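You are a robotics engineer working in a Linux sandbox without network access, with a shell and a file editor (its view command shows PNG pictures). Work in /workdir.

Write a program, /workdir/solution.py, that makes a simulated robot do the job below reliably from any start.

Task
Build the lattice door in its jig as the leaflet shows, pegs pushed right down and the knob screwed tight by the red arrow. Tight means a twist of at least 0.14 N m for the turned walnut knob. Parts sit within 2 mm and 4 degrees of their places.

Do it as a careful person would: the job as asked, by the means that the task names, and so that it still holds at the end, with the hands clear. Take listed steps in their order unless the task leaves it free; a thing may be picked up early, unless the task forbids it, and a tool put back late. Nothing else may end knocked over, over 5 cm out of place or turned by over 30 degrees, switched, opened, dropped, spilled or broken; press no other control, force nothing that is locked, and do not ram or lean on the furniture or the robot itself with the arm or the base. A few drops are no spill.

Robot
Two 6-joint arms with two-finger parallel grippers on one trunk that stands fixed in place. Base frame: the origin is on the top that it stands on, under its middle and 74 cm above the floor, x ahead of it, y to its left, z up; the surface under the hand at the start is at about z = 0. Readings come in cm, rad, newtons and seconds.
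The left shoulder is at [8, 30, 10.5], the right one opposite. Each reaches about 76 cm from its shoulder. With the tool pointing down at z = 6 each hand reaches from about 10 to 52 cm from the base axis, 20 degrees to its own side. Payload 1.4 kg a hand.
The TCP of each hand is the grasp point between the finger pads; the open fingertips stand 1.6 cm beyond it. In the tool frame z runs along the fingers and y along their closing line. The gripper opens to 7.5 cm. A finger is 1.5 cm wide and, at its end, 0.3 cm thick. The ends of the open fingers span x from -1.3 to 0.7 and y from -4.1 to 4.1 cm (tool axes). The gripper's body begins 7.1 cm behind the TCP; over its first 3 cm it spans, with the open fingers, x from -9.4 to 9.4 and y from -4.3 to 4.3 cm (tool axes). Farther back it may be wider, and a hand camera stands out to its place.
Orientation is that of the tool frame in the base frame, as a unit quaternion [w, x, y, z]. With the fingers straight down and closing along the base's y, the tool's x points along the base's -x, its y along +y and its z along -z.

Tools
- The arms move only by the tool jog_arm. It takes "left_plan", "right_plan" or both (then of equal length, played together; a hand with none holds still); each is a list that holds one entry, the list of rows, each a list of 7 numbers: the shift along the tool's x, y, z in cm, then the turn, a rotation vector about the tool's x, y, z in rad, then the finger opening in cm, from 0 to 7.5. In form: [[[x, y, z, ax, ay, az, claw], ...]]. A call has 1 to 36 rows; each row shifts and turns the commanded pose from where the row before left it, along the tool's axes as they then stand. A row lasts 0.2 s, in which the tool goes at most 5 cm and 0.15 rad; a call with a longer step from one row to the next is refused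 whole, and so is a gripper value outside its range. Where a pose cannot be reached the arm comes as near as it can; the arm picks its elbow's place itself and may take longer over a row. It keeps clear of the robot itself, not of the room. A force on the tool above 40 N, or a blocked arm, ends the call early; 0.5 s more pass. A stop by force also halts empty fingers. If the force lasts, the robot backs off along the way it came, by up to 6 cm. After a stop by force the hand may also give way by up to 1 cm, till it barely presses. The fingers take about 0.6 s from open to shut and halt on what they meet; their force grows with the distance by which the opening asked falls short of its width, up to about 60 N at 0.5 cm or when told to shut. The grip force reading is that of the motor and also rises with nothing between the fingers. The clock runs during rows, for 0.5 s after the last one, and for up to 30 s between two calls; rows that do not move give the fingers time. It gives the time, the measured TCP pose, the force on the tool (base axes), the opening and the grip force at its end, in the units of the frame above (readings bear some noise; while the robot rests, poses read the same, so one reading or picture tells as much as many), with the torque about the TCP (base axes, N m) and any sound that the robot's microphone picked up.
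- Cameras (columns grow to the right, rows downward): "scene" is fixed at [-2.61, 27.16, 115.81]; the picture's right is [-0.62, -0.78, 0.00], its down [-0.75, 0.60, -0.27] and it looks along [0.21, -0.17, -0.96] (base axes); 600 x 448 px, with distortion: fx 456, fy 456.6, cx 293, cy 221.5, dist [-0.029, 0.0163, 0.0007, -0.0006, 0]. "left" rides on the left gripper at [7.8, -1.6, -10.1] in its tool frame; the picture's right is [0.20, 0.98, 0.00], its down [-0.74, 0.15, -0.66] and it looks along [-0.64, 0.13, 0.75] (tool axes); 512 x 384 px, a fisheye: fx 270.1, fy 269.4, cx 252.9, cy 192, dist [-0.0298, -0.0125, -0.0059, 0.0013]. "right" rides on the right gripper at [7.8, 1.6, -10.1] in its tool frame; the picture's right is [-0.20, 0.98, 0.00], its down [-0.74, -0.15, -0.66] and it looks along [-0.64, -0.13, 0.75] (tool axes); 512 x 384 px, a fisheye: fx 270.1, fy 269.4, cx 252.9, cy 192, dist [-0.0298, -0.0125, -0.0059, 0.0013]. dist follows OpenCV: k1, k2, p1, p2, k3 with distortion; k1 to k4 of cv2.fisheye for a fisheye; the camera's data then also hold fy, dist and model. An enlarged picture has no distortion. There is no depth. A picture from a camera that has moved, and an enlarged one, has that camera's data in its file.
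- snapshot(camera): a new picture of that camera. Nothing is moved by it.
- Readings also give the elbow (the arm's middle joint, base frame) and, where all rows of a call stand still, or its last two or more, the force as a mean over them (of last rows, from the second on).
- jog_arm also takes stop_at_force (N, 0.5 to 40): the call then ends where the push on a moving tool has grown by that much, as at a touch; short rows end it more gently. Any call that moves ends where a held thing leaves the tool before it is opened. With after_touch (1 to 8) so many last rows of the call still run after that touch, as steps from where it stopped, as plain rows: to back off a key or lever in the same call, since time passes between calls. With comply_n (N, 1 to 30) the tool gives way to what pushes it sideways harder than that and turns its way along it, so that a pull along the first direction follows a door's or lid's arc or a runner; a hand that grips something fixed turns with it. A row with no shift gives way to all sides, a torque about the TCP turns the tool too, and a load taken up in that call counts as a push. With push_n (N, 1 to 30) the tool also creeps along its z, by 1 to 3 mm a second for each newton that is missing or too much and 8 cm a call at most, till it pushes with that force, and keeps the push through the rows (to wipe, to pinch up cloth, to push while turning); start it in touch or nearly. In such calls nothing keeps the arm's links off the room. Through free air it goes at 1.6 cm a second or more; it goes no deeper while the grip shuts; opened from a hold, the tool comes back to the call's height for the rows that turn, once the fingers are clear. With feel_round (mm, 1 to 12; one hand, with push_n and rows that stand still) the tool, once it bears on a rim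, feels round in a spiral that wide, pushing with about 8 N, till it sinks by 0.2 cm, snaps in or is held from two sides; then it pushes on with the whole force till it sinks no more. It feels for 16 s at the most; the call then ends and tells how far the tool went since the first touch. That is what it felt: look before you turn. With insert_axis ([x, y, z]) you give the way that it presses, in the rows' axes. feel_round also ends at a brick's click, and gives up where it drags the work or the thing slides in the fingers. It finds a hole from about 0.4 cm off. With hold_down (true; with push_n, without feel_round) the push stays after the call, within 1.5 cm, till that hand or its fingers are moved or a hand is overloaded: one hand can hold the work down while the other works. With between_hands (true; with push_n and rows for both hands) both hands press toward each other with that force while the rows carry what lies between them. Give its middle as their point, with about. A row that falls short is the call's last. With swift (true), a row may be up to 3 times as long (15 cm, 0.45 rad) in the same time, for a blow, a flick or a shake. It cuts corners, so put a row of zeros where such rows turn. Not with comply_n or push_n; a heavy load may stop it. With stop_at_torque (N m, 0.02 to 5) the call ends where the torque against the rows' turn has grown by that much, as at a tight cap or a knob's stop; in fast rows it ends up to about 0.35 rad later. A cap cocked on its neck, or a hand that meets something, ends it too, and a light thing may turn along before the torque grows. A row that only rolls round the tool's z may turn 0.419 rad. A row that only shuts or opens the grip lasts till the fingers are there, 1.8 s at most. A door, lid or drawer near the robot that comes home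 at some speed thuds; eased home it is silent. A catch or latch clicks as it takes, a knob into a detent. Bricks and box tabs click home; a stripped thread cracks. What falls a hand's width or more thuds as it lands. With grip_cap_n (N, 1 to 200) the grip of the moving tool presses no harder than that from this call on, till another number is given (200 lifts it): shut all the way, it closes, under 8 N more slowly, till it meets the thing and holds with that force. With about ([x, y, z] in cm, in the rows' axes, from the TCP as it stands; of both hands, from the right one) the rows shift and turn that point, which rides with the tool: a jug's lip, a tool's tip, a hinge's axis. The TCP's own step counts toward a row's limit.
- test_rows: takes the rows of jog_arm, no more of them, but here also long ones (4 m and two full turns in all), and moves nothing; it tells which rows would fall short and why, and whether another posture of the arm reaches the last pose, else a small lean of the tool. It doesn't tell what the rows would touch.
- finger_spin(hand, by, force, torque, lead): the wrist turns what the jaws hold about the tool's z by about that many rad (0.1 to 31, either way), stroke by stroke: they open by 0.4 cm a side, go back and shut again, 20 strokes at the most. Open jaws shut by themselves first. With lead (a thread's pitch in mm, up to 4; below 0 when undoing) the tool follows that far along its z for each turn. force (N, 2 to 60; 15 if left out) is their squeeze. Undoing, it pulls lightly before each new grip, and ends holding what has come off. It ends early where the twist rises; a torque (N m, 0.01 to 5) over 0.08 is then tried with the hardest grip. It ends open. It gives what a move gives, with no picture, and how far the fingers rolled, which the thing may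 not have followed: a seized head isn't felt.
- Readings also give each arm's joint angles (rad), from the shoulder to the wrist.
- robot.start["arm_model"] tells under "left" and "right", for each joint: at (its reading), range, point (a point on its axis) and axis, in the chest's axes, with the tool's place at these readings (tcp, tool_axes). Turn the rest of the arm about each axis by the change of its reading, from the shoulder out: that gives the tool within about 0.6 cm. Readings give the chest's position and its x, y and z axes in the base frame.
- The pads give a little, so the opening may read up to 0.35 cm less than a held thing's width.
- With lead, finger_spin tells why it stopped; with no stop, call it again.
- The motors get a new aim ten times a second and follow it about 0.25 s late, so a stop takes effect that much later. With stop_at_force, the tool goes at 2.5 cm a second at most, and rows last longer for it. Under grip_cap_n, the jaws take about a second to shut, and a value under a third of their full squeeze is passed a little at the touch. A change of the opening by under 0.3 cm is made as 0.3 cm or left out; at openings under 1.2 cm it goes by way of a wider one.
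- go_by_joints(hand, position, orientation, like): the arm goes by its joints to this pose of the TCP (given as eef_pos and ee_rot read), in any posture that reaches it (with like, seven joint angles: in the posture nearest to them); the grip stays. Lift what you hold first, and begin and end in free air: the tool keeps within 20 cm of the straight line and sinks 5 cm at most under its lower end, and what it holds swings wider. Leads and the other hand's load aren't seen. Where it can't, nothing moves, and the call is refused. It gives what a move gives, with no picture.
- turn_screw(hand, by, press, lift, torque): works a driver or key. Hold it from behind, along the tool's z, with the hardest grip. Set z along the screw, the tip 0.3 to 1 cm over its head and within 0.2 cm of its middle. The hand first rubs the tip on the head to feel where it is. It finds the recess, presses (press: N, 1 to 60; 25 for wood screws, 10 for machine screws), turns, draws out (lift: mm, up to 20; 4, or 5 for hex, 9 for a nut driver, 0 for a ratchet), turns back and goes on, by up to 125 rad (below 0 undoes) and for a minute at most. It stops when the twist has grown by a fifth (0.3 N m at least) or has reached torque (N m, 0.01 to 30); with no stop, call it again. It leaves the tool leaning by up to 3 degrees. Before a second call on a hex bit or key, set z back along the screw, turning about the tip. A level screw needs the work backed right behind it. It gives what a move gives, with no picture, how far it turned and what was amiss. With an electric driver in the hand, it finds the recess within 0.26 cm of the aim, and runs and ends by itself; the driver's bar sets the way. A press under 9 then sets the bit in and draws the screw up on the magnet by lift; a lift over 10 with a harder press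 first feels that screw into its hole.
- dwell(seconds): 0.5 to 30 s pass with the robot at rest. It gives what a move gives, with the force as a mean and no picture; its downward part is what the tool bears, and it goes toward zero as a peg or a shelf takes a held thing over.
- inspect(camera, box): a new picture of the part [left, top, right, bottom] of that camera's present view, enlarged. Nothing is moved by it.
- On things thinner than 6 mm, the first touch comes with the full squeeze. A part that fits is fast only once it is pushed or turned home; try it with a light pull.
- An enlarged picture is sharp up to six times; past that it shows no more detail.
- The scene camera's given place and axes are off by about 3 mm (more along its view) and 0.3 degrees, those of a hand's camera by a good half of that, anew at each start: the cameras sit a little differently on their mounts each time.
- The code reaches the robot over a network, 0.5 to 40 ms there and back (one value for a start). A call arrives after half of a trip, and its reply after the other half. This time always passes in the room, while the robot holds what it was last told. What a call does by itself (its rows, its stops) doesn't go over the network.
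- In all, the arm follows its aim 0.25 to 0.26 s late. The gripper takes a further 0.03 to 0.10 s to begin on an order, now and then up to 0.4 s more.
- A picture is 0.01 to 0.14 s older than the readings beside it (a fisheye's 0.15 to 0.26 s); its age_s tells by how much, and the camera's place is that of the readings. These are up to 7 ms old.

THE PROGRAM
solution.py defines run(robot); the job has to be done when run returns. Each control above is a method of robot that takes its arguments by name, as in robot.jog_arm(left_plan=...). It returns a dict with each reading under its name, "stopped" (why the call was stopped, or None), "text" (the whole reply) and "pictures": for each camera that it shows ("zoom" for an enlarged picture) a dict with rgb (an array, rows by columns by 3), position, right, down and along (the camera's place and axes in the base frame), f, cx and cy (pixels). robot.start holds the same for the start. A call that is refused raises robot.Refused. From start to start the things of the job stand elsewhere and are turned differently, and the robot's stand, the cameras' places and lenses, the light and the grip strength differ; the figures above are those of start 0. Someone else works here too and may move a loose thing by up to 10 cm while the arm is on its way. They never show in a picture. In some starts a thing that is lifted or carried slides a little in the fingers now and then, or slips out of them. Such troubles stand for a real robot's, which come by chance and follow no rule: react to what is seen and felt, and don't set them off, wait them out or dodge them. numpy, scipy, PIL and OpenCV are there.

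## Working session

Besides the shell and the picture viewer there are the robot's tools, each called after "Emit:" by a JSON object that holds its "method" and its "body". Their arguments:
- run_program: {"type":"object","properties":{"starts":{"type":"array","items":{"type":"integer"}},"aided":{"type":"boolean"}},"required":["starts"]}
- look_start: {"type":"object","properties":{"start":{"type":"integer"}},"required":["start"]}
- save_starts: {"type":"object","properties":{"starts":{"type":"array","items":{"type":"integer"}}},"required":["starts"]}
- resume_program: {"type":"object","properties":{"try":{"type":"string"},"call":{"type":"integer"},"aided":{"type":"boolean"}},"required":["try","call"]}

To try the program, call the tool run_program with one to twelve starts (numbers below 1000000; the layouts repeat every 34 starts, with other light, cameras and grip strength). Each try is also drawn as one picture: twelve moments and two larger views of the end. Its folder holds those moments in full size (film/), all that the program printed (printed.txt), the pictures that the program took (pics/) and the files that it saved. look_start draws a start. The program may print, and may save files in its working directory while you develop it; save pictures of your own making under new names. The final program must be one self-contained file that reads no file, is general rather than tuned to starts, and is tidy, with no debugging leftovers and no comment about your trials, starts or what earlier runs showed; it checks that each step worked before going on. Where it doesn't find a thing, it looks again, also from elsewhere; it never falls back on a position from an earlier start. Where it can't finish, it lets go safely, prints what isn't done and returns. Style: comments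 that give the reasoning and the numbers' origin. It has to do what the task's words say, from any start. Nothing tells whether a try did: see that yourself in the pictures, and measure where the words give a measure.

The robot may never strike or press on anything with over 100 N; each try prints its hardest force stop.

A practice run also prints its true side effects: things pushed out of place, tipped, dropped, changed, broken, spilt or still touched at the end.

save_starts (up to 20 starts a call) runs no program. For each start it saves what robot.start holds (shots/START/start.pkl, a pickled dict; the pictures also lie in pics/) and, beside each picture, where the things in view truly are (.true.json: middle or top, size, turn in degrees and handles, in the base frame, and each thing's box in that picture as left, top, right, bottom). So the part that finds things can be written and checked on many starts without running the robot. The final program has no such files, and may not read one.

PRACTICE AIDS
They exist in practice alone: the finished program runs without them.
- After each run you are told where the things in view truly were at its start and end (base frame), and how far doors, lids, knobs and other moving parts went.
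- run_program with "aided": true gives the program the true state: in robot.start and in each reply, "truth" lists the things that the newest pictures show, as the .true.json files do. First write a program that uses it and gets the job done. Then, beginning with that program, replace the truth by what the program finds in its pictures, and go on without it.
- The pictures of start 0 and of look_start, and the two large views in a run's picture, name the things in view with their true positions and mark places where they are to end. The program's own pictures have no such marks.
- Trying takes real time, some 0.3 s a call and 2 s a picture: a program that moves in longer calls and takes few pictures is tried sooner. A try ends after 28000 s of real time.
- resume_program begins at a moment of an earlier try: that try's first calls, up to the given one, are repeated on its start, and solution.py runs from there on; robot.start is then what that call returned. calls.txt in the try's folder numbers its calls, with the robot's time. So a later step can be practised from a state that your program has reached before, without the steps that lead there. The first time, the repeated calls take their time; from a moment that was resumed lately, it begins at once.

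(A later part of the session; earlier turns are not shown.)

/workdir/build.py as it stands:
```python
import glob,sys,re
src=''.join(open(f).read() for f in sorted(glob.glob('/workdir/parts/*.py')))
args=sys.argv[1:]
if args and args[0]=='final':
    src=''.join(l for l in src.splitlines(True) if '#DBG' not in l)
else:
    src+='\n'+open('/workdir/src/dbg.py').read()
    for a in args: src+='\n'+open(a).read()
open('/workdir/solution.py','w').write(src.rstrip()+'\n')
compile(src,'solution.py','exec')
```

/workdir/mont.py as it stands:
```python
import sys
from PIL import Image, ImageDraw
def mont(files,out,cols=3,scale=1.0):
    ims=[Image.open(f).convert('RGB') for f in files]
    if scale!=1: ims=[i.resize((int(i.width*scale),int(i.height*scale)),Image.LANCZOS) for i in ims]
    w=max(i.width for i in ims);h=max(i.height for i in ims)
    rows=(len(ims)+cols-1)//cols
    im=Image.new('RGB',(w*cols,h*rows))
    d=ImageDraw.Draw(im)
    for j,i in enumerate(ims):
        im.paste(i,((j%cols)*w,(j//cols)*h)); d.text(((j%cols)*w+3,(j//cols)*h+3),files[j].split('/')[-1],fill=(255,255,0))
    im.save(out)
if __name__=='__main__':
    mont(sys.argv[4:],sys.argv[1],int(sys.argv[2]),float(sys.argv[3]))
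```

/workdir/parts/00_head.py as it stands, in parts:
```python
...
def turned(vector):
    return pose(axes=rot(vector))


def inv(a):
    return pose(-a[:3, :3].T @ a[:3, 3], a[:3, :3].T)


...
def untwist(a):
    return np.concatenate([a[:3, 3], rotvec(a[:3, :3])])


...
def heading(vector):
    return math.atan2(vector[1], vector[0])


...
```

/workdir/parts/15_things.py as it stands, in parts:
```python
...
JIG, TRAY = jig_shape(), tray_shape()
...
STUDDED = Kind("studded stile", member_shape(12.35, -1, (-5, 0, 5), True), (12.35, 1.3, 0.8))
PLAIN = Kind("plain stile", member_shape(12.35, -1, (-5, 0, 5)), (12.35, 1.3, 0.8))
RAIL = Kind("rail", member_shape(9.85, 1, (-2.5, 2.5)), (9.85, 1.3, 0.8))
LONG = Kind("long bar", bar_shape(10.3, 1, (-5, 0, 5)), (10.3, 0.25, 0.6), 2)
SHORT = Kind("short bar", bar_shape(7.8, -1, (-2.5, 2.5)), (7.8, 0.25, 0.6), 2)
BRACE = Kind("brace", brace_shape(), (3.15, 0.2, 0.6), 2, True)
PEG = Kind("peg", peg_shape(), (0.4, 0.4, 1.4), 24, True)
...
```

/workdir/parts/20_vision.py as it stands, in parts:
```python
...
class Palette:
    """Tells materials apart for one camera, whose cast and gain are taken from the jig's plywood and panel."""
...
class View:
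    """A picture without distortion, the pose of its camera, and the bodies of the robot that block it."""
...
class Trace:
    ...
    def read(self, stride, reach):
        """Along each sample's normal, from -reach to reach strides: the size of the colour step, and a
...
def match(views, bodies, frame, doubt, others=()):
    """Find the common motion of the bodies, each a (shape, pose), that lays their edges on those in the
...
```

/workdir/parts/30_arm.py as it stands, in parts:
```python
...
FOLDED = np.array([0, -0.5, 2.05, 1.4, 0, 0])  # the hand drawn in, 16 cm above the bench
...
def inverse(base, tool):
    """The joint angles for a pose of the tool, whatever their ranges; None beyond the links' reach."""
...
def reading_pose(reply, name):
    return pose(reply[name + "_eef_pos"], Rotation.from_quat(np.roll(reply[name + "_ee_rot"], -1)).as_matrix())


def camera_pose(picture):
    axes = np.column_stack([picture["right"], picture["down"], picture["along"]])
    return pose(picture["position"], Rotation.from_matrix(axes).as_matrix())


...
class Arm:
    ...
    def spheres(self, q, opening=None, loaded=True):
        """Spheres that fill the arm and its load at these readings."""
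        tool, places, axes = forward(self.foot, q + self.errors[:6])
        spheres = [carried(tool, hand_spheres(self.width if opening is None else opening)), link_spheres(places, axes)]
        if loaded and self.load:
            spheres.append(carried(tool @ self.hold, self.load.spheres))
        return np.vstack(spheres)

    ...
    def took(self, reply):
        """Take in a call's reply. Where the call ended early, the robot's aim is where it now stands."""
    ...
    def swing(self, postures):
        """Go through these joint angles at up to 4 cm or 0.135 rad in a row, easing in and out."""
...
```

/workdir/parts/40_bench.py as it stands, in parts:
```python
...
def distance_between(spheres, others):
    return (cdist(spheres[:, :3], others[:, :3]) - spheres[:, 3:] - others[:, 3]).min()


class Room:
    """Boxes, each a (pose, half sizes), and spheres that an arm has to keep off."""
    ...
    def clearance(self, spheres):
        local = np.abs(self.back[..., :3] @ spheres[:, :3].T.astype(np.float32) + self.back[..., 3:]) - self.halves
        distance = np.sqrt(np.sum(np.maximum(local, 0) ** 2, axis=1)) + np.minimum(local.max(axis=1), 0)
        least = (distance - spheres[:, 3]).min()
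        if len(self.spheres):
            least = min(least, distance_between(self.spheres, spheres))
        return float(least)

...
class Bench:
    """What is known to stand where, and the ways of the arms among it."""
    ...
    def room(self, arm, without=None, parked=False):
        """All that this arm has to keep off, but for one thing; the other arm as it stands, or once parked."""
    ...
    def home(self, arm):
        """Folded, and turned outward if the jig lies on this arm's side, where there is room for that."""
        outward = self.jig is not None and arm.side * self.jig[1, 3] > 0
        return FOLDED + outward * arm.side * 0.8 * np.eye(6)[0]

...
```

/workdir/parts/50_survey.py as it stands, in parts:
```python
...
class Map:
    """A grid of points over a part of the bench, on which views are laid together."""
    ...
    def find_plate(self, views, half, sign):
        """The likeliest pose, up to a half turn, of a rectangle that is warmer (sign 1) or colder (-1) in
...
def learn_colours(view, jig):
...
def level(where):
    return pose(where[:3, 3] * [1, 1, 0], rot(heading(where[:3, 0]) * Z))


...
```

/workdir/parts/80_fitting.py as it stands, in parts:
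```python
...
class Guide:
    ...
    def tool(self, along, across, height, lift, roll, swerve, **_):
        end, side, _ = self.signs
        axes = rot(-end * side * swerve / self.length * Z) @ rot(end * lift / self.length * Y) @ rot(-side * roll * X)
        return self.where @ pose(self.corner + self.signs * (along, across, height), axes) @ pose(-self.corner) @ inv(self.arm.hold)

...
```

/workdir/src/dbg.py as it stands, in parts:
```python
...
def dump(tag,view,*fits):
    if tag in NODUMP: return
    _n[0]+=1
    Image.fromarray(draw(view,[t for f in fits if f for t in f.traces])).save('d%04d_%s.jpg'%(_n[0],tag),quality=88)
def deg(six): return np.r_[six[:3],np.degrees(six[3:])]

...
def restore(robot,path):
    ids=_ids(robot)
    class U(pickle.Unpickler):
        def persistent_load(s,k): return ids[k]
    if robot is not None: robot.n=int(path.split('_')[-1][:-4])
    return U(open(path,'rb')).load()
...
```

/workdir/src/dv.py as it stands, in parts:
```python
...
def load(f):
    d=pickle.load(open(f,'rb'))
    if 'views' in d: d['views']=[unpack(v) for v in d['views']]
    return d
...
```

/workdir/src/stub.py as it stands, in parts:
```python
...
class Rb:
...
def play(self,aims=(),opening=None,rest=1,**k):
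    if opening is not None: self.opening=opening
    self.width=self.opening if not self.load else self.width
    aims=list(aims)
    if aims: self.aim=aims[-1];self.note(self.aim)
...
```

```bash
cd /workdir; grep -h "^ *[0-9]* \[[0-9], " runs/029_start13/log.txt runs/029_start2/log.txt | cut -c1-420; ls runs/029_start2/*.jpg | tail -5; python3 - <<'E'
import json,glob
for s in (13,2):
    f=glob.glob('/workdir/shots/%d/**/*scene*.true.json'%s,recursive=True)
    d=json.load(open(f[0]))
    th=d if isinstance(d,list) else d.get('things',d)
    print(s,[(t['name'][-12:],t.get('middle') or t.get('top')) for t in th if 'peg' in t['name'] or 'knob' in t['name']])
E
```

```text
 163 [1, 1, 1, 2, 3, 4, 4, 1] kno+z(18,-26,1.2) bra+z(30,-32,0.6) peg+z(34,-24,1.4) peg+z(38,-19,2.3) peg+z(44,-21,2.3) peg+z(51,-24,1.4) bra+z(40,-28,0.6) sho+z(33,-9,1.5) sho+z(33,-6,1.5) bra+z(43,-3,1.5) bra+z(52,-7,0.6) sho+z(12,-5,0.6) lon+z(16,9,0.6) lon+z(18,32,0.6) pla+z(38,50,0.8) stu+z(40,41,0.8) rai+z(42,67,0.8)
 334 [0, 1, 3, 2, 3, 4, 4, 1] kno+z(18,-26,1.2) bra+z(30,-32,0.6) peg+z(34,-24,1.4) peg+z(38,-19,2.3) peg+z(44,-21,2.3) peg+z(51,-24,1.4) bra+z(40,-28,0.6) sho+z(33,-9,1.5) sho+z(33,-6,1.5) bra+z(43,-3,1.5) bra+z(52,-7,0.6) sho+z(12,-5,0.6) lon+z(16,9,0.6) lon+z(18,32,0.6) rai+z(34,12,2.1) rai-z(25,25,3.6) pla+z(43,23,2.1) rai+z(10,70,0.8)
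1144 [0, 1, 3, 0, 0, 2, 0, 1] kno+z(18,-26,1.2) rai+z(34,12,2.1) rai-z(25,25,3.6) pla+z(43,23,2.1) bra+z(29,30,2.2) rai+z(36,34,2.1) bra+z(36,47,0.6)
 165 [1, 1, 2, 2, 3, 4, 3, 1] peg+z(26,-30,1.4) bra+z(30,-27,0.6) peg+z(34,-22,2.3) bra+z(31,-17,1.5) sho+z(29,-11,1.5) sho+z(32,-4,1.5) lon+z(32,-1,1.5) bra+z(19,-5,1.1) kno+z(12,-17,1.2) peg+z(21,-20,2.3) lon+z(46,-23,0.6) bra+z(53,-7,0.6) sho+z(11,14,0.6) stu+z(27,41,0.8) pla+z(34,48,0.8) rai+z(31,53,0.8) rai+z(31,70,0.8)
 526 [0, 1, 3, 2, 3, 4, 1, 1] bra+z(30,-27,0.6) bra+z(31,-17,1.5) sho+z(29,-11,1.5) sho+z(32,-4,1.5) lon+z(32,-1,1.5) bra+z(19,-5,1.1) kno+z(12,-17,1.2) lon+z(46,-23,0.6) bra+z(53,-7,0.6) sho+z(11,14,0.6) peg+z(37,-31,1.4) pla-z(36,10,2.3) rai+z(25,20,2.6) rai+z(33,32,3.6) rai-z(42,21,3.6)
1234 [0, 1, 3, 0, 0, 0, 0, 1] pla-z(36,10,2.3) rai+z(25,20,2.6) rai+z(33,32,3.6) rai-z(42,21,3.6) kno-z(20,61,1.3)
runs/029_start2/d0373_hold.jpg
runs/029_start2/d0374_hold.jpg
runs/029_start2/d0375_hold.jpg
runs/029_start2/d0376_hold.jpg
runs/029_start2/d0377_id.jpg
13 [('walnut peg', None), ('walnut peg', None), ('walnut peg', None)]
2 [('walnut peg', None), ('walnut peg', None), ('walnut peg', None)]
```

```bash
cd /workdir; awk '/1011 brace left/{f=1} f' runs/029_start13/log.txt | sed 's/  */ /g;s/\[ /[/g;s/ \]/]/g;s/ sd .*//' | cut -c1-140 | head -60;  awk '/1115 *set down/{f=1} f' runs/029_start13/log.txt | sed 's/  */ /g;s/\[ /[/g;s/ \]/]/g;s/ sd .*//' | cut -c1-160 | head -20
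```

```text
1011 brace left cost 0.3 [18.175 0.054 0.6] None
1014 sight 0.42 118 [-0.5 -0.32 0.056 0.253 0.273 -0.515] arm [-0.007 0.033 -0.168]
1015 sight 0.44 97 [0.022 -0.026 -0. 0.014 0.141 0.076] arm [-0.03 -0.011 -0.015]
1016 grasp miss [0.224 0.273 -0.021 0.056 0.587 -0.015] sag [-0.832 -0.464 0.602] [0.2, 0.5, 2.2]
1017 width 0.31 0.4 56.0
1019 hold 0.67 47 [-0.058 -0.153 0.129 0.477 -0.049 -0.065]
1023 watched True
1023 attempt 0 [1 1 1] [0. 0. 0. 0. 0. 0.]
1025 align 0.62 1514 [0.058 -0.026 0.145] [0.003 0.003 0.004 0.028 0.028 0.016]
1026 side 0.66 1795 [-0.092 0.038 -0.077] eye [-0.197 -0.86 0.47]
1026 hold 0.61 70 [-0.018 0.002 -0.386 -0.048 0.314 0.002]
1026 hold 0.63 117 [-0.001 0.15 0.079 -0.33 -0.083 0.265]
1028 align 0.64 1437 [0.014 0.03 -0.041] [0.003 0.003 0.004 0.027 0.028 0.016]
1028 hold 0.57 47 [-0.006 -0.008 -0. -0.432 -0.015 0.072]
1029 above [0.2 7.2 26.8] far [6.9 28.5] roll 1.4
1029 [0.2 7.2 26.8] far [6.9 28.5] roll 1.4
1030 [0.3 7.3 26.8] far [7. 28.5] roll 1.4
1031 [-1.8 4.5 20.] far [4.6 16.3] roll 1.0
1033 [-1.1 5.9 23.4] far [5.7 19.] roll 1.2
1034 [-10.6 1.9 19.4] far [1.6 17.3] roll 0.3
1036 [-11.8 3.6 27.6] far [3.3 25.7] roll 0.6
1037 [-13. 3.5 40.9] far [3.1 39.1] roll 0.9
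1037 attempt 1 [-1 1 1] [-0.485 -0.473 -0.555 1.033 1.094 -0.453]
1039 align 0.63 1627 [0.023 -0.008 0.034] [0.003 0.003 0.004 0.026 0.028 0.015]
1040 side 0.66 1791 [-0.033 0.032 -0.013] eye [-0.142 -0.884 0.446]
1040 hold 0.74 72 [-0.007 0.006 0.01 -0.041 0.031 -0.12]
1040 hold 0.67 119 [0.004 0.011 0.006 -0.037 0.062 -0.164]
1042 align 0.66 1612 [0.024 -0.077 0.068] [0.003 0.003 0.004 0.025 0.026 0.015]
1042 hold 0.59 47 [-0.007 -0.01 -0.001 -0.092 -0.017 0.157]
1043 above [4.6 8.8 29.7] far [8.4 38.3] roll 1.4
1044 [3.8 9.2 23.1] far [9.2 32.] roll 1.3
1045 [19.9 3.4 20.3] far [3.9 26.] roll -0.1
1046 [17.1 4.8 18.3] far [5.2 18.1] roll -0.2
1048 [17.9 4.8 18.2] far [5. 17.2] roll 0.1
1049 [7.1 7.2 15.3] far [7.3 16.6] roll 0.4
1051 [7. 7.9 20.2] far [7.9 21.8] roll 0.4
1052 [8.3 7.8 37.4] far [7.8 39.] roll 0.8
1052 attempt 2 [1 1 1] [0.186 -0.499 -0.794 1.143 1.145 -0.591]
1054 align 0.64 1598 [0.029 -0.003 0.049] [0.003 0.003 0.004 0.027 0.029 0.016]
1055 side 0.66 1808 [-0.017 0.004 0.005] eye [-0.152 -0.884 0.442]
1055 hold 0.74 72 [0.002 0.006 0.003 -0.048 0.046 -0.136]
1055 hold 0.66 119 [0.001 0.017 0.008 -0.171 0.082 -0.227]
1057 align 0.61 1615 [0.063 0.01 0.029] [0.004 0.004 0.004 0.028 0.029 0.016]
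1057 hold 0.57 47 [-0.006 -0.023 -0. 0.136 -0.02 0.358]
1058 above [-11.4 8. 32.1] far [8.1 37.2] roll 1.0
1059 [-10.6 8.5 23.8] far [8.7 28.9] roll 1.0
1060 [-4.7 10.8 23.] far [10.4 27.1] roll 1.6
1061 [-5.7 7.7 17.4] far [7.7 15.9] roll 0.8
1062 [-6.3 7.8 19.5] far [7.6 17.4] roll 0.9
1063 [-14.3 5.5 17.4] far [5.2 16.8] roll -0.1
1065 [-15.9 6.7 23.9] far [6.3 24.] roll 0.2
1066 [-17.6 6.4 37.8] far [5.9 38.1] roll 0.4
1066 attempt 3 [-1 1 1] [0.207 -0.5 -0.8 1.146 1.146 -0.637]
1068 align 0.63 1659 [0.049 -0.01 0.042] [0.004 0.003 0.004 0.027 0.028 0.016]
1069 side 0.66 1786 [-0.004 0.008 0.015] eye [-0.141 -0.888 0.438]
1069 hold 0.76 72 [0.006 0.006 -0.014 -0.049 -0.081 -0.13]
1069 hold 0.66 120 [0.001 0.015 0.005 -0.009 0.055 -0.191]
1071 align 0.65 1625 [-0.024 -0.071 0.053] [0.003 0.003 0.004 0.026 0.027 0.015]
1071 hold 0.62 47 [-0.004 -0.019 0. 0.142 -0.019 0.228]
1072 above [11.3 9.3 31.] far [9. 38.3] roll 0.5
1115 set down [-0.835 1.822 1.505 -0.268 -0.379 0.317]
1116 brace left cost 0.3 [35.648 46.575 0.6] None
1117 sight 0.61 87 [-0. -0.05 -0.036 0.295 0.294 1.103] arm [0.001 0.002 0.17]
1118 sight 0.72 72 [-0.005 0.046 0.014 0.17 0.025 0.011] arm [-0. -0.038 -0.01]
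1118 TROUBLE the fingers met something beside the brace
1127 id [26.82 30.544 3.401] [('brace', '+z', 470, (315, 437, 0.8, np.float64(0.9)))]
1136 id [29.85 34.388 3.369] [('rail', '+z', 520, (597, 383, 0.5, np.float64(1.7))), ('rail', '+z', 518, (535, 476, 0.5, np.float64(1.8))), ('rail', '-z', 438, 
1136 round rail [698 652 661 680]
1140 id [21.741 33.185 0.6] []
1144 id [35.848 46.668 0.6] [('brace', '+z', 937, (485, 528, 0.3, np.float64(0.2))), ('brace', '+z', 930, (522, 482, 0.3, np.float64(0.2))), ('brace', '+z', 528
1144 [0, 1, 3, 0, 0, 2, 0, 1] kno+z(18,-26,1.2) rai+z(34,12,2.1) rai-z(25,25,3.6) pla+z(43,23,2.1) bra+z(29,30,2.2) rai+z(36,34,2.1) bra+z(36,47,0.6)
1144 TROUBLE no knob was to be had
1144 TROUBLE no knob was to be had
```

```bash
cd /workdir; ls runs/029_start13 | grep -v "jpg" ; head -5 runs/029_start13/calls.txt | cut -c1-300; grep -c . runs/029_start13/calls.txt; grep "grasp miss\|STOP" runs/029_start13/log.txt | sed 's/  */ /g;s/\[ /[/g;s/ \]/]/g' | cut -c1-140; cat runs/029_start13/printed.txt | head
```

```text
calls.txt
cp_160.pkl
film
film.png
log.txt
pics
printed.txt
scan.pkl
solution.py
1 2.4 s jog_arm
2 4.9 s jog_arm
3 5.0 s inspect
4 10.7 s jog_arm
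5 10.7 s inspect
1303
 168 grasp miss [0.046 0.057 0.004 0.002 0.048 -0.165] sag [-0.001 -0.026 -0.299] [0.4, 0.0, 1.5]
 199 grasp miss [-0.035 -0.012 0.036 -0.157 -0.186 0.025] sag [-0.018 0.051 -0.362] [0.0, -0.4, 0.0]
 229 grasp miss [0.001 0.024 -0.008 -0.502 -0.216 0.147] sag [0.042 -0.35 -0.715] [-0.8, -0.2, -0.4]
 240 grasp miss [-0.076 -0.05 0.04 0.01 -0.048 0.077] sag [-0.199 -0.218 -0.148] [1.4, 2.2, 0.3]
 341 grasp miss [-0.05 -0.011 -0.01 -0.114 -0.543 -0.157] sag [-0.087 -0.094 -0.774] [-0.3, 0.0, -0.1]
 355 grasp miss [-0.004 -0.038 0.058 -0.086 0.245 -0.099] sag [-0.016 -0.099 -0.512] [-0.2, -0.9, -0.7]
 399 grasp miss [-0.035 0.026 -0.062 0.158 -0.048 -0.24] sag [-0.043 -0.089 -0.119] [-0.6, 0.2, 0.2]
 429 grasp miss [0.016 -0.057 0.006 -0.1 0.351 0.09] sag [-0.459 0.063 0.643] [0.5, -0.5, -1.2]
 496 grasp miss [-0.032 -0.027 -0.038 -0.278 -0.496 -0.24] sag [-0.386 -0.081 0.055] [1.8, 0.0, 0.1]
 562 grasp miss [-0.371 0.059 -0.029 -0.151 -0.415 -0.029] sag [-0.853 -0.361 0.392] [-0.6, -0.1, 2.2]
 630 grasp miss [-0.253 -0.134 0.035 -0.137 -0.339 -0.106] sag [-0.776 -0.205 0.764] [1.1, 0.2, 1.6]
 720 grasp miss [-0.234 0.038 0.104 -0.006 -0.391 0.324] sag [-0.747 -0.339 0.628] [1.3, -1.3, 2.5]
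 798 grasp miss [-0.073 -0.017 -0.06 0.026 -0.111 0.018] sag [-0.122 -0.028 -0.099] [0.0, -0.2, 2.2]
 887 grasp miss [0.254 0.06 -0.003 0.179 0.16 -0.114] sag [-0.734 -0.533 0.54] [-0.7, -0.2, 1.0]
 941 grasp miss [-0.053 0.064 0.019 0.004 -0.289 -0.104] sag [-0.061 -0.071 -0.066] [0.0, -0.7, 0.8]
 951 grasp miss [0.284 0.24 -0.072 0.14 0.783 0.34] sag [-0.825 -0.656 0.474] [0.6, 0.9, 1.8]
1004 grasp miss [-0.046 -0.016 -0.079 0.071 -0.023 0.024] sag [-0.032 0.052 -0.206] [-0.1, -0.2, 0.7]
1016 grasp miss [0.224 0.273 -0.021 0.056 0.587 -0.015] sag [-0.832 -0.464 0.602] [0.2, 0.5, 2.2]
```

```bash
cd /workdir; awk '/ 361 *attempt/{f=1} f' runs/029_start13/log.txt | sed 's/  */ /g;s/\[ /[/g;s/ \]/]/g;s/ sd .*//' | grep -v "refit\|hold\|align" | cut -c1-120 | head -60; for r in 2; do grep "grasp miss" runs/029_start$r/log.txt | sed 's/.*sag//;s/\] .*//' | tr -d '\n' | sed 's/  */ /g'; done; grep -rn "go_by_joints" src/*.py | head -3
```

```text
 361 attempt 0 [1 1 1] [0. 0. 0. 0. 0. 0.]
 364 side 0.60 787 [-0.062 0.033 0.018] eye [0.425 0.763 0.488]
 367 above [-3. -2.1 11.2] far [-3.2 23.1] roll -0.5
 368 [-3.8 -2.5 3.7] far [-3.6 16.5] roll -0.5
 369 [1.8 -2.5 3.6] far [-2.5 13.6] roll -0.2
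 370 [1.3 -2.5 7.2] far [-2.8 7.2] roll -0.1
 371 [0.6 0.2 5.6] far [-1.7 6.3] roll -0.1
 372 [0.3 -1.2 4.5] far [-2.6 6.2] roll -0.4
 374 [-1.1 -2.1 5.6] far [-2.8 6.3] roll -0.7
 376 [1.2 -1.3 20.3] far [-1.6 18.8] roll -0.7
 376 attempt 1 [-1 1 1] [-0.237 -0.091 0.167 -1.115 0.232 -0.388]
 378 side 0.60 774 [0.001 0.008 -0.009] eye [0.411 0.767 0.493]
 381 above [-3. -0.5 11.3] far [-2.3 23.5] roll -0.5
 382 [-3.8 -0.9 -0.] far [-1.7 12.1] roll -0.0
 384 [1.6 -0.9 0.3] far [-1.3 10.4] roll 0.2
 385 [1.2 -1.3 -0.] far [-1.4 0.] roll 0.1
 386 [1.2 0.5 0.] far [0.1 -0.3] roll 0.3
 387 [0.9 -0.4 0.] far [-0.4 -0.3] roll 0.1
 389 side 0.60 719 [-0.008 -0.002 0.007] eye [0.397 0.742 0.54]
 389 seen [0.9 -0.1 -0.1] far [-0.1 0.1] roll 0.6
 390 [0.7 -0.2 0.5] far [-0.3 0.3] roll 0.2
 395 review 0.79 360
 396 peg right cost 0.0 [33.927 -24.15 1.4] None
 398 sight 0.53 58 [0.111 -0.01 0.012 0.24 0.08 16.15] arm [0.001 -0.008 -0.031]
 399 sight 0.44 58 [-0.018 -0.022 -0.017 0.085 -0.101 -0.539] arm [-0.025 0. 0.004]
 399 grasp miss [-0.035 0.026 -0.062 0.158 -0.048 -0.24] sag [-0.043 -0.089 -0.119] [-0.6, 0.2, 0.2]
 400 width 0.65 0.8 56.3
 404 watched False
 404 attempt 0 [1 1 1] [0. 0. 0. 0. 0. 0.]
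 409 above [-0.5 -2.3 18.] far [-2.3 18.] roll -17.2
 410 [1. -0.1 13.7] far [-0.1 13.7] roll -16.7
 411 [0.5 1.3 13.2] far [1.3 13.2] roll -17.0
 413 [0.9 3.9 12.] far [3.9 12.] roll 0.6
 414 [2.1 0.5 4.6] far [0.5 4.6] roll 0.5
 416 [2. 1.1 1.6] far [1.1 1.6] roll -0.1
 418 seen [1.1 0.9 0.1] far [0.9 0.1] roll -0.1
 418 [0.7 0.6 0.7] far [0.6 0.7] roll -0.1
 422 review 0.74 555
 422 TROUBLE no peg was to be had
 422 TROUBLE no peg was to be had
 422 TROUBLE no peg was to be had
 422 TROUBLE no peg was to be had
 422 TROUBLE no peg was to be had
 422 TROUBLE no peg was to be had
 423 long bar left cost 0.1 [15.671 8.525 0.6] None
 426 sight 0.73 368 [0.125 -0.014 0.026 -0.514 0.005 0.196] arm [-0.009 0.005 -0.188]
 428 sight 0.76 353 [0.017 0.01 0.003 -0.337 0.056 0.063] arm [-0.018 -0.003 -0.008]
 429 grasp miss [0.016 -0.057 0.006 -0.1 0.351 0.09] sag [-0.459 0.063 0.643] [0.5, -0.5, -1.2]
 429 width 0.41 0.5 55.8
 435 watched True
 435 attempt 0 [1 1 1] [0. 0. 0. 0. 0. 0.]
 438 side 0.64 1450 [-0.147 0.065 -0.169] eye [-0.685 0.486 0.543]
 442 above [-2. -2.1 14.6] far [-2.4 18.8] roll -20.0
 443 [-4.1 -1. 9.4] far [-1.6 15.5] roll -19.9
 444 [0.9 0.7 11.2] far [-1.5 13.7] roll -19.8
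 445 [1.1 0.6 9.1] far [-2.2 9.6] roll -19.9
 447 [-0.3 0.7 8.9] far [-1.4 8.3] roll -20.0
 449 [-0.6 1.1 7.9] far [0.3 6.9] roll -0.3
 451 [-2.9 0.2 1.3] far [-0.6 3.1] roll 0.1
 453 side 0.61 1375 [-0.004 0.016 -0.035] eye [-0.677 0.472 0.564]
 [-0.008 0.111 -0.213 [-0.08 0.093 0.058 [-0.12 -0.011 -0.181 [-0.044 0.065 0.005 [-0.037 -0.055 -0.032 [-0.057 0.155 0.031 [-0.144 0.151 0.007 [ 0.061 -0.146 -0.303 [-0.149 0.053 -0.096 [ 0.261 -0.238 -0.553 [ 0.174 -0.276 -0.592 [ 0.055 0.277 -0.077 [ 0.302 -0.362 -0.702 [ 0.251 -0.239 -0.66 [ 0.137 -0.387 -0.493 [ 0.301 -0.433 -0.52 [ 0.348 -0.497 -0.385 [-0.091 0.392 -0.285 [ 0.544 -0.533 -0.519 [-0.088 0.27 -0.301 [ 0.47 -0.56 -0.585 [ 0.397 -0.319 -0.454src/xlib.py:47:        return s.rec('go',s.robot.go_by_joints(hand=s.h,position=[float(x) for x in p],orientation=R2q(R)))
```

```bash
cd /workdir; cat > src/e11.py <<'E'
def run(robot):
    bench=Bench(robot);arm=bench.arms[1]
    def show(tag,r): print(tag,r['time_s'],deg(untwist(inv(arm.aim)@reading_pose(r,'left'))),r['stopped'],'|',' '.join(l for l in r['text'].splitlines() if not l.startswith(('left_','right_','chest','time'))))
    arm.swing([arm.q,FOLDED]);show('fold',arm.reply)
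    def sync():
        r=robot.go_by_joints(hand='left',position=arm.aim[:3,3].tolist(),orientation=np.roll(Rotation.from_matrix(arm.aim[:3,:3]).as_quat(),1).tolist())
        arm.took(r);show('sync',r)
    for k in range(2):
        sync();arm.play(rest=2);show('rest',arm.reply)
    q=FOLDED.copy();q[4]=1.62
    arm.swing([FOLDED,q]);show('limit',arm.reply)
    arm.swing([q,FOLDED]);show('back',arm.reply)
    sync();arm.play(rest=2);show('rest',arm.reply)
    for q in ([0,0.9,0.35,1.5,0,0],[0.8,0.2,1.5,1.4,1.3,1.9],[-1,0.3,1.6,1.0,-1.2,-1.9],[0,-0.9,2.6,1.2,0.3,1]):
        q=np.array(q)
        arm.swing([FOLDED,q]);show('there',arm.reply)
        arm.swing([q,FOLDED]);show('back',arm.reply)
    sync();arm.play(rest=2);show('rest',arm.reply)
E
python3 build.py src/e11.py; python3 mont.py tmp/m.png 1 1 runs/029_start2/d0377_id.jpg
```

```text
(no output)
```

Emit:
{"method": "run_program", "body": {"starts": [2], "aided": true}}

```text
start 2: the program ran to its end; ended at 42 s after 19 calls; force stops 0; side effects: none; picture: runs/030_start2/film.png
truly, at the start (base frame, cm): studded cherry stile middle [26.9, 41.5, 1.2], turned -4.0 degrees; cherry door rail middle [30.6, 53.1, 0.8], turned 180.0 degrees; plain cherry stile middle [33.8, 48.1, 0.8], turned -1.0 degrees; cherry door rail middle [29.8, 69.8, 0.8], turned -137.0 degrees; long lattice bar middle [49.1, -21.8, 0.6], turned 75.0 degrees; long lattice bar middle [33.5, -0.5, 1.5], turned 0.0 degrees; short lattice bar middle [33.5, -3.5, 1.5], turned 0.0 degrees; short lattice bar middle [31.2, -10.3, 1.5], turned -169.0 degrees; short lattice bar middle [12.0, 13.3, 0.6], turned 178.0 degrees; pointed walnut brace middle [33.7, -16.6, 1.5], turned 52.0 degrees; walnut peg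 middle [23.0, -20.1, 2.3], turned 28.0 degrees; pointed walnut brace middle [32.8, -26.7, 0.6], turned -173.0 degrees; walnut peg middle [35.8, -21.5, 2.3], turned -90.0 degrees; pointed walnut brace middle [55.4, -5.3, 0.6], turned -132.0 degrees; walnut peg middle [28.6, -29.6, 1.4], turned -136.0 degrees; pointed walnut brace middle [20.2, -5.4, 1.1], turned -1.0 degrees
truly, at the end (base frame, cm): studded cherry stile middle [26.9, 41.5, 1.2], turned -4.0 degrees; cherry door rail middle [30.6, 53.1, 0.8], turned 180.0 degrees; plain cherry stile middle [33.8, 48.1, 0.8], turned -1.0 degrees; cherry door rail middle [29.8, 69.8, 0.8], turned -137.0 degrees; long lattice bar middle [49.1, -21.8, 0.6], turned 75.0 degrees; long lattice bar middle [33.5, -0.5, 1.5], turned 0.0 degrees; short lattice bar middle [33.5, -3.5, 1.5], turned 0.0 degrees; short lattice bar middle [31.2, -10.3, 1.5], turned -169.0 degrees; short lattice bar middle [12.0, 13.3, 0.6], turned 178.0 degrees; pointed walnut brace middle [33.7, -16.6, 1.5], turned 52.0 degrees; walnut peg middle [23.0, -20.1, 2.3], turned 28.0 degrees; pointed walnut brace middle [32.8, -26.7, 0.6], turned -173.0 degrees; walnut peg middle [35.8, -21.5, 2.3], turned -90.0 degrees; pointed walnut brace middle [55.4, -5.3, 0.6], turned -132.0 degrees; walnut peg middle [28.6, -29.6, 1.4], turned -136.0 degrees; pointed walnut brace middle [20.2, -5.4, 1.1], turned -1.0 degrees
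 joints allow a turn about the tool's z of: [2.269, -2.269]
sync 3.1 [-0.179  0.01  -0.028  0.081 -0.273 -0.353] None | 
rest 4.0 [-0.177  0.01  -0.018  0.081 -0.273 -0.353] None | left joints allow a turn about the tool's z of: [2.269, -2.269]
sync 4.7 [-0.177  0.01  -0.018  0.081 -0.273 -0.353] None | 
rest 5.7 [-0.177  0.01  -0.018  0.081 -0.273 -0.353] None | left joints allow a turn about the tool's z of: [2.269, -2.269]
limit 9.0 [-0.184  1.425 -0.1   -5.446 -0.238 -0.099] None | left hand out of reach, approached as far as the arm can: row 14 (row 14: joint 5 at its end (1 is at the shoulder); short by 0.7 cm and 0.052 rad) left joints allow a turn about the tool's z of: [2.618, -2.094]
back 12.7 [-0.011  1.41  -0.214 -5.176  0.184  0.037] None | left joints allow a turn about the tool's z of: [2.094, -2.269]
sync 13.5 [ 0.037  0.05  -0.07  -0.125  0.07  -0.103] None | 
rest 14.4 [ 0.039  0.05  -0.06  -0.125  0.07  -0.103] None | left joints allow a turn about the tool's z of: [2.269, -2.269]
there 17.6 [ 0.163  0.08   0.073  0.09  -0.048 -0.135] None | left joints allow a turn about the tool's z of: [2.094, -2.094]
back 20.7 [-0.077  0.    -0.079  0.125  0.07   0.103] None | left joints allow a turn about the tool's z of: [2.269, -2.269]
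there 24.6 [-0.022 -0.215  0.052  0.219  0.21  -0.024] None | left joints allow a turn about the tool's z of: [0.175, -4.189]
back 28.6 [-0.097 -0.1    0.078 -0.011 -0.273 -0.114] None | left joints allow a turn about the tool's z of: [2.269, -2.269]
there 32.3 [-0.138  0.111  0.041 -0.062  0.079  0.022] None | left joints allow a turn about the tool's z of: [4.014, -0.175]
back 36.0 [-0.058  0.06  -0.031 -0.136 -0.273 -0.217] None | left joints allow a turn about the tool's z of: [2.269, -2.269]
there 37.8 [ -1.531   1.648  -4.662  -4.677   6.397 -25.895] None | left hand out of reach, approached as far as the arm can: row 6 (row 6: the arm would meet the robot's body; short by 0.8 cm and 0.07 rad) left joints allow a turn about the tool's z of: [0.349, 0.0]
back 39.9 [ -0.083   1.62   -2.054  -1.478   5.667 -10.58 ] None | left hand out of reach, approached as far as the arm can: row 8 (row 8: joint 4 at its end (1 is at the shoulder); short by 1.4 cm and 0.122 rad) left joints allow a turn about the tool's z of: [0.524, -0.524]
sync 40.7 [-0.081  0.01  -0.098  0.103  0.07  -0.125] None | 
rest 41.6 [-0.071  0.03  -0.1    0.103 -0.045 -0.125] None | left joints allow a turn about the tool's z of: [2.269, -2.269]
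```

View /workdir/tmp/m.png

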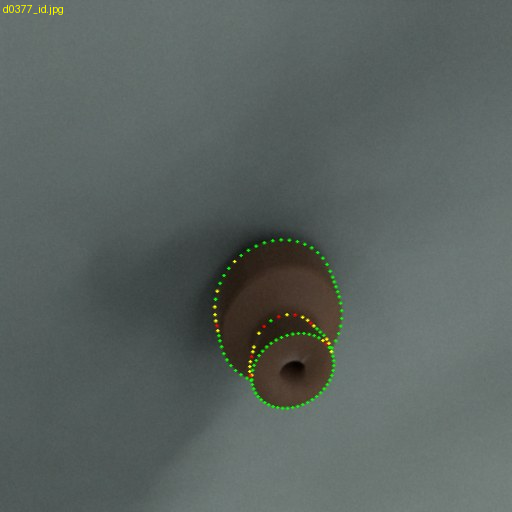

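```bash
cd /workdir; cat src/stub.py; cat src/t19.py | head -30; python3 - <<'E'
import json,glob,pickle
f=glob.glob('/workdir/shots/0/**/*scene*.true.json',recursive=True)
d=json.load(open(f[0]));print(f,json.dumps(d)[:900])
s=pickle.load(open('/workdir/shots/0/start.pkl','rb'));print(list(s))
E
awk '/1194 *attempt/{f=1} f' runs/029_start2/log.txt | sed 's/  */ /g;s/\[ /[/g;s/ \]/]/g;s/ sd .*//' | cut -c1-120 | sed -n 8,20p
```

```text
import sys,pickle,time,json,glob
sys.path.insert(0,'/workdir')
import solution as S
from solution import *
S.log=lambda *a:None
class Rb:
    def __init__(s,n): s.start=pickle.load(open(f'/workdir/shots/{n}/start.pkl','rb'))
def play(self,aims=(),opening=None,rest=1,**k):
    if opening is not None: self.opening=opening
    self.width=self.opening if not self.load else self.width
    aims=list(aims)
    if aims: self.aim=aims[-1];self.note(self.aim)
Arm.play=play
def blank(y0,n=0):
    b=Bench(Rb(n));b.jig=pose((34,y0,0));b.tray=pose((33,y0-30,0))
    b.leaflet=(pose((60,y0+5,0),rot(0.52*Y))@pose((7.7,0,15)),(8,22,16))
    for a in b.arms: a.errors[:]=0;a.play([forward(a.base,b.home(a))[0]])
    return b
exec(open('/workdir/src/dv.py').read())
NAME={'studded cherry stile':STUDDED,'plain cherry stile':PLAIN,'cherry door rail':RAIL,'long lattice bar':LONG,'short lattice bar':SHORT,'pointed walnut brace':BRACE,'walnut peg':PEG}
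def truth(s):
    T={}
    for f in sorted(glob.glob(f'/workdir/shots/{s%34}/**/*.true.json',recursive=True)):
        for t in json.load(open(f))['things']: T[tuple(t['centre'])]=t
    return list(T.values())
def compare(loose,s):
    T=truth(s);A=np.array([t.place for t in loose]);B=np.array([t['centre'] for t in T]);M=np.eye(4)
    for lim in (4,2,1,.7):
        D=cdist(apply(M,A)[:,:2],B[:,:2]);i=D.argmin(0);ok=D.min(0)<lim;a,b=A[i[ok]]*[1,1,0],B[ok]*[1,1,0]
        z=np.vdot((a-a.mean(0))@[1,1j,0],(b-b.mean(0))@[1,1j,0]);R=rot(np.angle(z)*Z);M=pose(b.mean(0)-R@a.mean(0),R)
    D=cdist(apply(M,A)[:,:2],B[:,:2]);out=[];used=set();errs=[]
    for j,t in enumerate(T):
        i=D[:,j].argmin();k=NAME[t['name']]
        if D[i,j]>3: out.append('MISS %s%s'%(k.name,t['centre']));continue
        used.add(i);m=loose[i];up=m.pose[2,:3];f=face(m)
        want='z' if t['tilt']<45 or t['tilt']>135 else 'xy'
        e=apply(M,m.place)-B[j]+(.4*Z if k is STUDDED else 0);errs.append(e)
        dy=math.degrees(wrap(heading((M@m.pose)[:3,0])-math.radians(t['yaw'])))
        if m.kind is not k or f[1] not in want or (f=='-z' and k not in(BRACE,PEG)) or np.abs(e).max()>.45 or (k.half[1]==1.3 and abs(dy)>20 and 0):
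            out.append('%s%s tilt%d as %s%s e%s'%(k.name,t['centre'],t['tilt'],m.kind.name,f,np.round(e,1)))
    out+=['+%s%s%s'%(m.kind.name[:4],face(m),np.round(m.place,1)) for i,m in enumerate(loose) if i not in used]
    print(s,[sum(t.kind is k for t in loose) for k in KINDS],'rms',np.sqrt(np.mean(np.square(errs),0)),'\n     '+'\n     '.join(out))
if __name__=='__main__':
    redo=sys.argv[1]=='redo';LOG=open("tmp/id.log","w");log=lambda *a:print(*a,file=LOG)
    for r in sys.argv[2:]:
        s=int(r.split('start')[1].strip('/'));b=restore(None,sorted(glob.glob(r+'/cp_*'))[0])
        if redo:
            d=load(r+'/scan.pkl');b.loose=[];ims=[]
['/workdir/shots/0/pics/000_scene.true.json'] {"time_s": 0.0, "things": [{"name": "studded cherry stile", "centre": [29.1, 36.9, 1.2], "size": [24.7, 2.6, 2.4], "yaw": 4.0, "tilt": 0, "foot_top_z": [0.0, 2.4], "box": [150, 236, 221, 312]}, {"name": "cherry door rail", "centre": [26.5, 51.0, 0.8], "size": [19.7, 2.6, 1.6], "yaw": -175.0, "tilt": 0, "foot_top_z": [0.0, 1.6], "box": [114, 283, 173, 350]}, {"name": "plain cherry stile", "centre": [36.3, 42.4, 0.8], "size": [24.7, 2.6, 1.6], "yaw": -180.0, "tilt": 0, "foot_top_z": [0.0, 1.6], "box": [120, 224, 183, 305]}, {"name": "cherry door rail", "centre": [26.8, 62.9, 0.8], "size": [19.7, 2.6, 1.6], "yaw": -19.0, "tilt": 0, "foot_top_z": [0.0, 1.6], "box": [87, 306, 118, 389]}, {"name": "long lattice bar", "centre": [49.7, 3.9, 0.6], "size": [20.6, 0.5, 1.2], "yaw": -101.0, "tilt": 0, "foot_top_z": [0.0, 1.2], "box": [205, 123, 273, 158]}, {"name": "long lattice bar", "centre": [33.
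['stopped', 'text', 'time_s', 'left_eef_pos', 'left_ee_rot', 'left_wrist_force', 'left_ft_torque', 'left_width', 'left_finger_force', 'left_joint angles', 'left_elbow', 'right_eef_pos', 'right_ee_rot', 'right_wrist_force', 'right_ft_torque', 'right_width', 'right_finger_force', 'right_joint angles', 'right_elbow', 'chest position', 'chest axes', 'pictures', 'arm_model']
1199 above [0. -2.6 10.9] far [-2.6 10.9] roll -11.7
1200 [-1.8 -2.2 5.7] far [-2.2 5.7] roll -11.4
1202 [-1.6 4.9 4.8] far [4.9 4.8] roll -10.0
1204 [-1.1 5.3 8.] far [5.3 8.] roll 0.8
1205 [-1.7 4.1 7.7] far [4.1 7.7] roll 0.9
1208 [-0.5 0.8 7.9] far [0.8 7.9] roll 0.3
1211 [0.7 0.5 19.7] far [0.5 19.7] roll 0.2
1211 TROUBLE no fit
1222 set down [0.062 0.085 0.131 -0.085 -0.238 -0.042]
1223 knob left cost 0.0 [21.874 58.986 1.25] None
1224 TROUBLE the knob is not where it was
1234 id [21.01 61.085 0.6] [('knob', '-z', 852, (458, 423, 0.2, np.float64(0.4))), ('knob', '-z', 850, (463, 418, 0.2, n
1234 [0, 1, 3, 0, 0, 0, 0, 1] pla-z(36,10,2.3) rai+z(25,20,2.6) rai+z(33,32,3.6) rai-z(42,21,3.6) kno-z(20,61,1.3)
```

```bash
cd /workdir; python3 build.py; cat > src/t23.py <<'E'
exec(open('/workdir/src/stub.py').read())
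b=restore(None,'runs/029_start12/cp_159.pkl')
for a in b.arms: print(a.name,a.q,a.tool[:3,3],b.home(a),a.foot)
arm=b.arms[1];room=b.room(arm)
start=inverse(arm.base,arm.aim);end=b.home(arm)
print(start,[room.clearance(arm.spheres(q)) for q in (start,end)])
def why(q):
    s=arm.spheres(q);o=room.spheres
    return np.round([Room([(inv(np.vstack([bk,[0,0,0,1]])),h[:,0])]).clearance(s) for bk,h in list(zip(room.back,room.halves))[-8:]]+[distance_between(s,o)],1)
f=lambda q:np.array([q[0], *FOLDED[1:5], q[5]])
for a,c in ((start,f(start)),(f(start),end),(start,end)):
    for q in np.linspace(a,c,6): print(np.round(q,2),why(q))
    print()
t=time.time();[room.clearance(arm.spheres(start)) for _ in range(100)];print((time.time()-t)*10,'ms')
E
python3 src/t23.py
```

```text
right [-0.793 -0.495  2.049  1.395 -0.001  0.011] [ 16.007 -40.564  15.861] [-0.8  -0.5   2.05  1.4   0.    0.  ] [  5.786 -30.597  10.42 ]
left [-0.197  0.015  1.827  1.34   0.233  1.926] [34.094 24.512 11.631] [ 0.   -0.5   2.05  1.4   0.    0.  ] [ 7.1   29.366 10.389]
[-0.188  0.028  1.816  1.34   0.237  1.933] [4.725606918334961, 2.753274917602539]
[-0.19  0.03  1.82  1.34  0.24  1.93] [47.  46.8  4.7 20.  18.4 32.2  5.  25.2 40.5]
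[-0.19 -0.08  1.86  1.35  0.19  1.93] [46.9 46.9  4.7 20.  18.6 34.5  4.3 27.5 40.5]
[-0.19 -0.18  1.91  1.36  0.14  1.93] [47.  47.1  4.4 19.7 19.1 36.6  3.5 29.8 40.7]
[-0.19 -0.29  1.96  1.38  0.09  1.93] [47.1 47.3  4.  19.3 19.4 38.8  2.8 32.  41. ]
[-0.19 -0.39  2.    1.39  0.05  1.93] [47.3 47.5  3.5 18.8 19.4 41.   2.  34.2 41.5]
[-0.19 -0.5   2.05  1.4   0.    1.93] [47.6 47.7  2.7 18.1 19.5 43.3  1.3 36.2 41.8]

[-0.19 -0.5   2.05  1.4   0.    1.93] [47.6 47.7  2.7 18.1 19.5 43.3  1.3 36.2 41.8]
[-0.15 -0.5   2.05  1.4   0.    1.55] [48.5 47.9  2.7 17.3 19.5 44.6 -0.2 35.9 41.6]
[-0.11 -0.5   2.05  1.4   0.    1.16] [47.8 47.2  2.7 16.1 19.6 44.4 -0.6 36.6 41.2]
[-0.08 -0.5   2.05  1.4   0.    0.77] [48.  47.6  2.8 15.5 19.5 44.4  1.1 38.5 40.8]
[-0.04 -0.5   2.05  1.4   0.    0.39] [49.5 49.2  2.8 15.5 19.1 44.3  4.5 37.8 40.4]
[ 0.   -0.5   2.05  1.4   0.    0.  ] [49.8 48.8  2.8 16.3 18.7 44.3  5.7 37.2 40. ]

[-0.19  0.03  1.82  1.34  0.24  1.93] [47.  46.8  4.7 20.  18.4 32.2  5.  25.2 40.5]
[-0.15 -0.08  1.86  1.35  0.19  1.55] [47.2 46.5  4.7 19.8 18.6 34.4  2.4 27.1 40.5]
[-0.11 -0.18  1.91  1.36  0.14  1.16] [47.  46.6  4.4 18.  18.9 36.8  1.1 30.1 40.5]
[-0.08 -0.29  1.96  1.38  0.09  0.77] [47.8 47.5  4.  16.9 19.  39.2  2.  34.4 40.4]
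[-0.04 -0.39  2.    1.39  0.05  0.39] [49.5 49.1  3.5 16.3 19.  41.8  4.9 36.  40.2]
[ 0.   -0.5   2.05  1.4   0.    0.  ] [49.8 48.8  2.8 16.3 18.7 44.3  5.7 37.2 40. ]

0.26463985443115234 ms
```

```bash
cd /workdir; cat > src/t24.py <<'E'
# layouts from the scene picture + truth -> tmp/layouts.pkl
exec(open('/workdir/src/stub.py').read())
S.dump=lambda *a:None
NAME={'studded cherry stile':STUDDED,'plain cherry stile':PLAIN,'cherry door rail':RAIL,'long lattice bar':LONG,'short lattice bar':SHORT,'pointed walnut brace':BRACE,'walnut peg':PEG}
out={}
for s in range(34):
    T={}
    for f in sorted(glob.glob(f'/workdir/shots/{s}/**/*.true.json',recursive=True)):
        for t in json.load(open(f))['things']: T[tuple(t['centre'])]=t
    p=Rb(s).start['pictures']['scene']
    K=np.array([[p['f'],0,p['cx']],[0,p.get('fy',p['f']),p['cy']],[0,0,1]]);K2=K.copy();K2[1,1]=K[0,0]
    im=cv2.undistort(p['rgb'],K,np.array(p['dist']),None,K2)
    v=View(dict(p,rgb=im),camera_pose(p),Palette())
    c,j=Map(np.eye(4),(20,-35),(50,40),0.5,1.4).find_plate([v],(6.9,9.4),-1)
    learn_colours(v,j)
    fit=match([v],[(JIG,j)],j,[0.8,0.8,0.05,0.003,0.003,0.08]);j=level(fit.motion@j)
    c2,t=Map(j,(-25,-58),(25,-5),0.5,0.9).find_plate([v],TRAY.high[:2],1)
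    ends=[t@turned(k*math.pi*Z) for k in (0,1)];e=min(ends,key=lambda e:abs(heading(e[:3,0])))
    f2=match([v],[(TRAY,e)],e,[0.8,0.8,0.05,0.003,0.003,0.08]);t=level(f2.motion@e)
    out[s]=dict(jig=j,tray=t,things=list(T.values()))
    print(s,'%.2f %.2f'%(fit.score,f2.score),np.round(deg(untwist(j))[[0,1,5]],1),np.round(deg(untwist(inv(j)@t))[[0,1,5]],1),len(T),end=' | ')
pickle.dump(out,open('tmp/layouts.pkl','wb'))
E
python3 src/t24.py | sed 's/  */ /g;s/\[ /[/g;s/ \]/]/g'
```

```text
0 0.36 0.42 [34.7 16.9 0.2] [-0.5 -31.6 -0.] 16 | 1 0.45 0.30 [34.6 12.5 0.2] [-0.1 -31.5 -0.2] 16 | 2 0.43 0.30 [34.7 22. 0.3] [-0.6 -31.6 -0.1] 16 | 3 0.36 0.10 [34. 12.4 0.2] [-2.9 -37.8 -88.9] 16 | 4 0.30 0.39 [34. 22.3 0.1] [0.3 -30.5 -0.2] 16 | 5 0.43 0.10 [33.4 22.1 0.2] [1.8 -20.7 -89.9] 16 | 6 0.44 0.31 [34.5 2.5 0.3] [-0.6 -31.6 -0.] 16 | 7 0.28 0.36 [34.1 11.8 0.1] [1.4 -30.9 0.3] 16 | 8 0.28 0.36 [35.4 11.2 -0.4] [-0.4 -32. 0.2] 16 | 9 0.43 0.39 [34.9 -17. -0.1] [-0.6 -32.1 0.1] 16 | 10 0.39 0.40 [34.2 11.2 -0.1] [-0.5 -31.7 0.1] 16 | 11 0.12 0.16 [36.4 18.8 25.2] [-7. -17.6 -114.9] 16 | 12 0.38 0.05 [34.3 -17.8 -0.4] [-9.9 -19.8 42.8] 16 | 13 0.32 0.10 [33.4 20.7 0.2] [1.4 -35.5 -87.3] 16 | 14 0.36 0.41 [34.6 17.1 -0.] [-0.5 -31.5 0.] 16 | 15 0.40 0.43 [34.3 22.4 -0.] [-0.5 -31.3 0.] 16 | 16 0.35 0.21 [34. -16.9 -0.] [-0.6 -32. -0.] 16 | 17 0.45 0.37 [34.7 22.6 -0.2] [-0.5 -31.8 -0.1] 16 | 18 0.42 0.18 [35. 22.1 0.2] [-0.6 -32. -0.1] 16 | 19 0.28 0.10 [34.2 -16.7 0.1] [-0.9 -22.3 2.1] 16 | 20 0.33 0.31 [33.8 1.9 0.2] [-0.7 -31.3 -0.3] 16 | 21 0.28 0.30 [33.5 12.4 0.2] [-0.6 -31.5 -0.5] 16 | 22 0.07 0.09 [34.7 21.2 46.7] [-12.6 -15.7 -76.2] 16 | 23 0.38 0.10 [34.2 21.5 -0.1] [-2.9 -30.1 -90.6] 16 | 24 0.31 0.41 [34.4 22.2 0.1] [-0.6 -31.5 -0.1] 16 | Traceback (most recent call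 last):
  File "/workdir/src/t24.py", line 15, in <module>
    learn_colours(v,j)
    ~~~~~~~~~~~~~^^^^^
  File "/workdir/solution.py", line 1186, in learn_colours
    colours = [sample(view, apply(jig, grid[mask])) for mask in ((x > 7.8) & (y < 7.5) | (y > 10.2) & (x < 5),
                            ~~~~~^^^^^^^^^^^^^^^^^
  File "/workdir/solution.py", line 53, in apply
    return np.asarray(points, float) @ a[:3, :3].T + a[:3, 3]
                                       ~^^^^^^^^
TypeError: 'NoneType' object is not subscriptable
```

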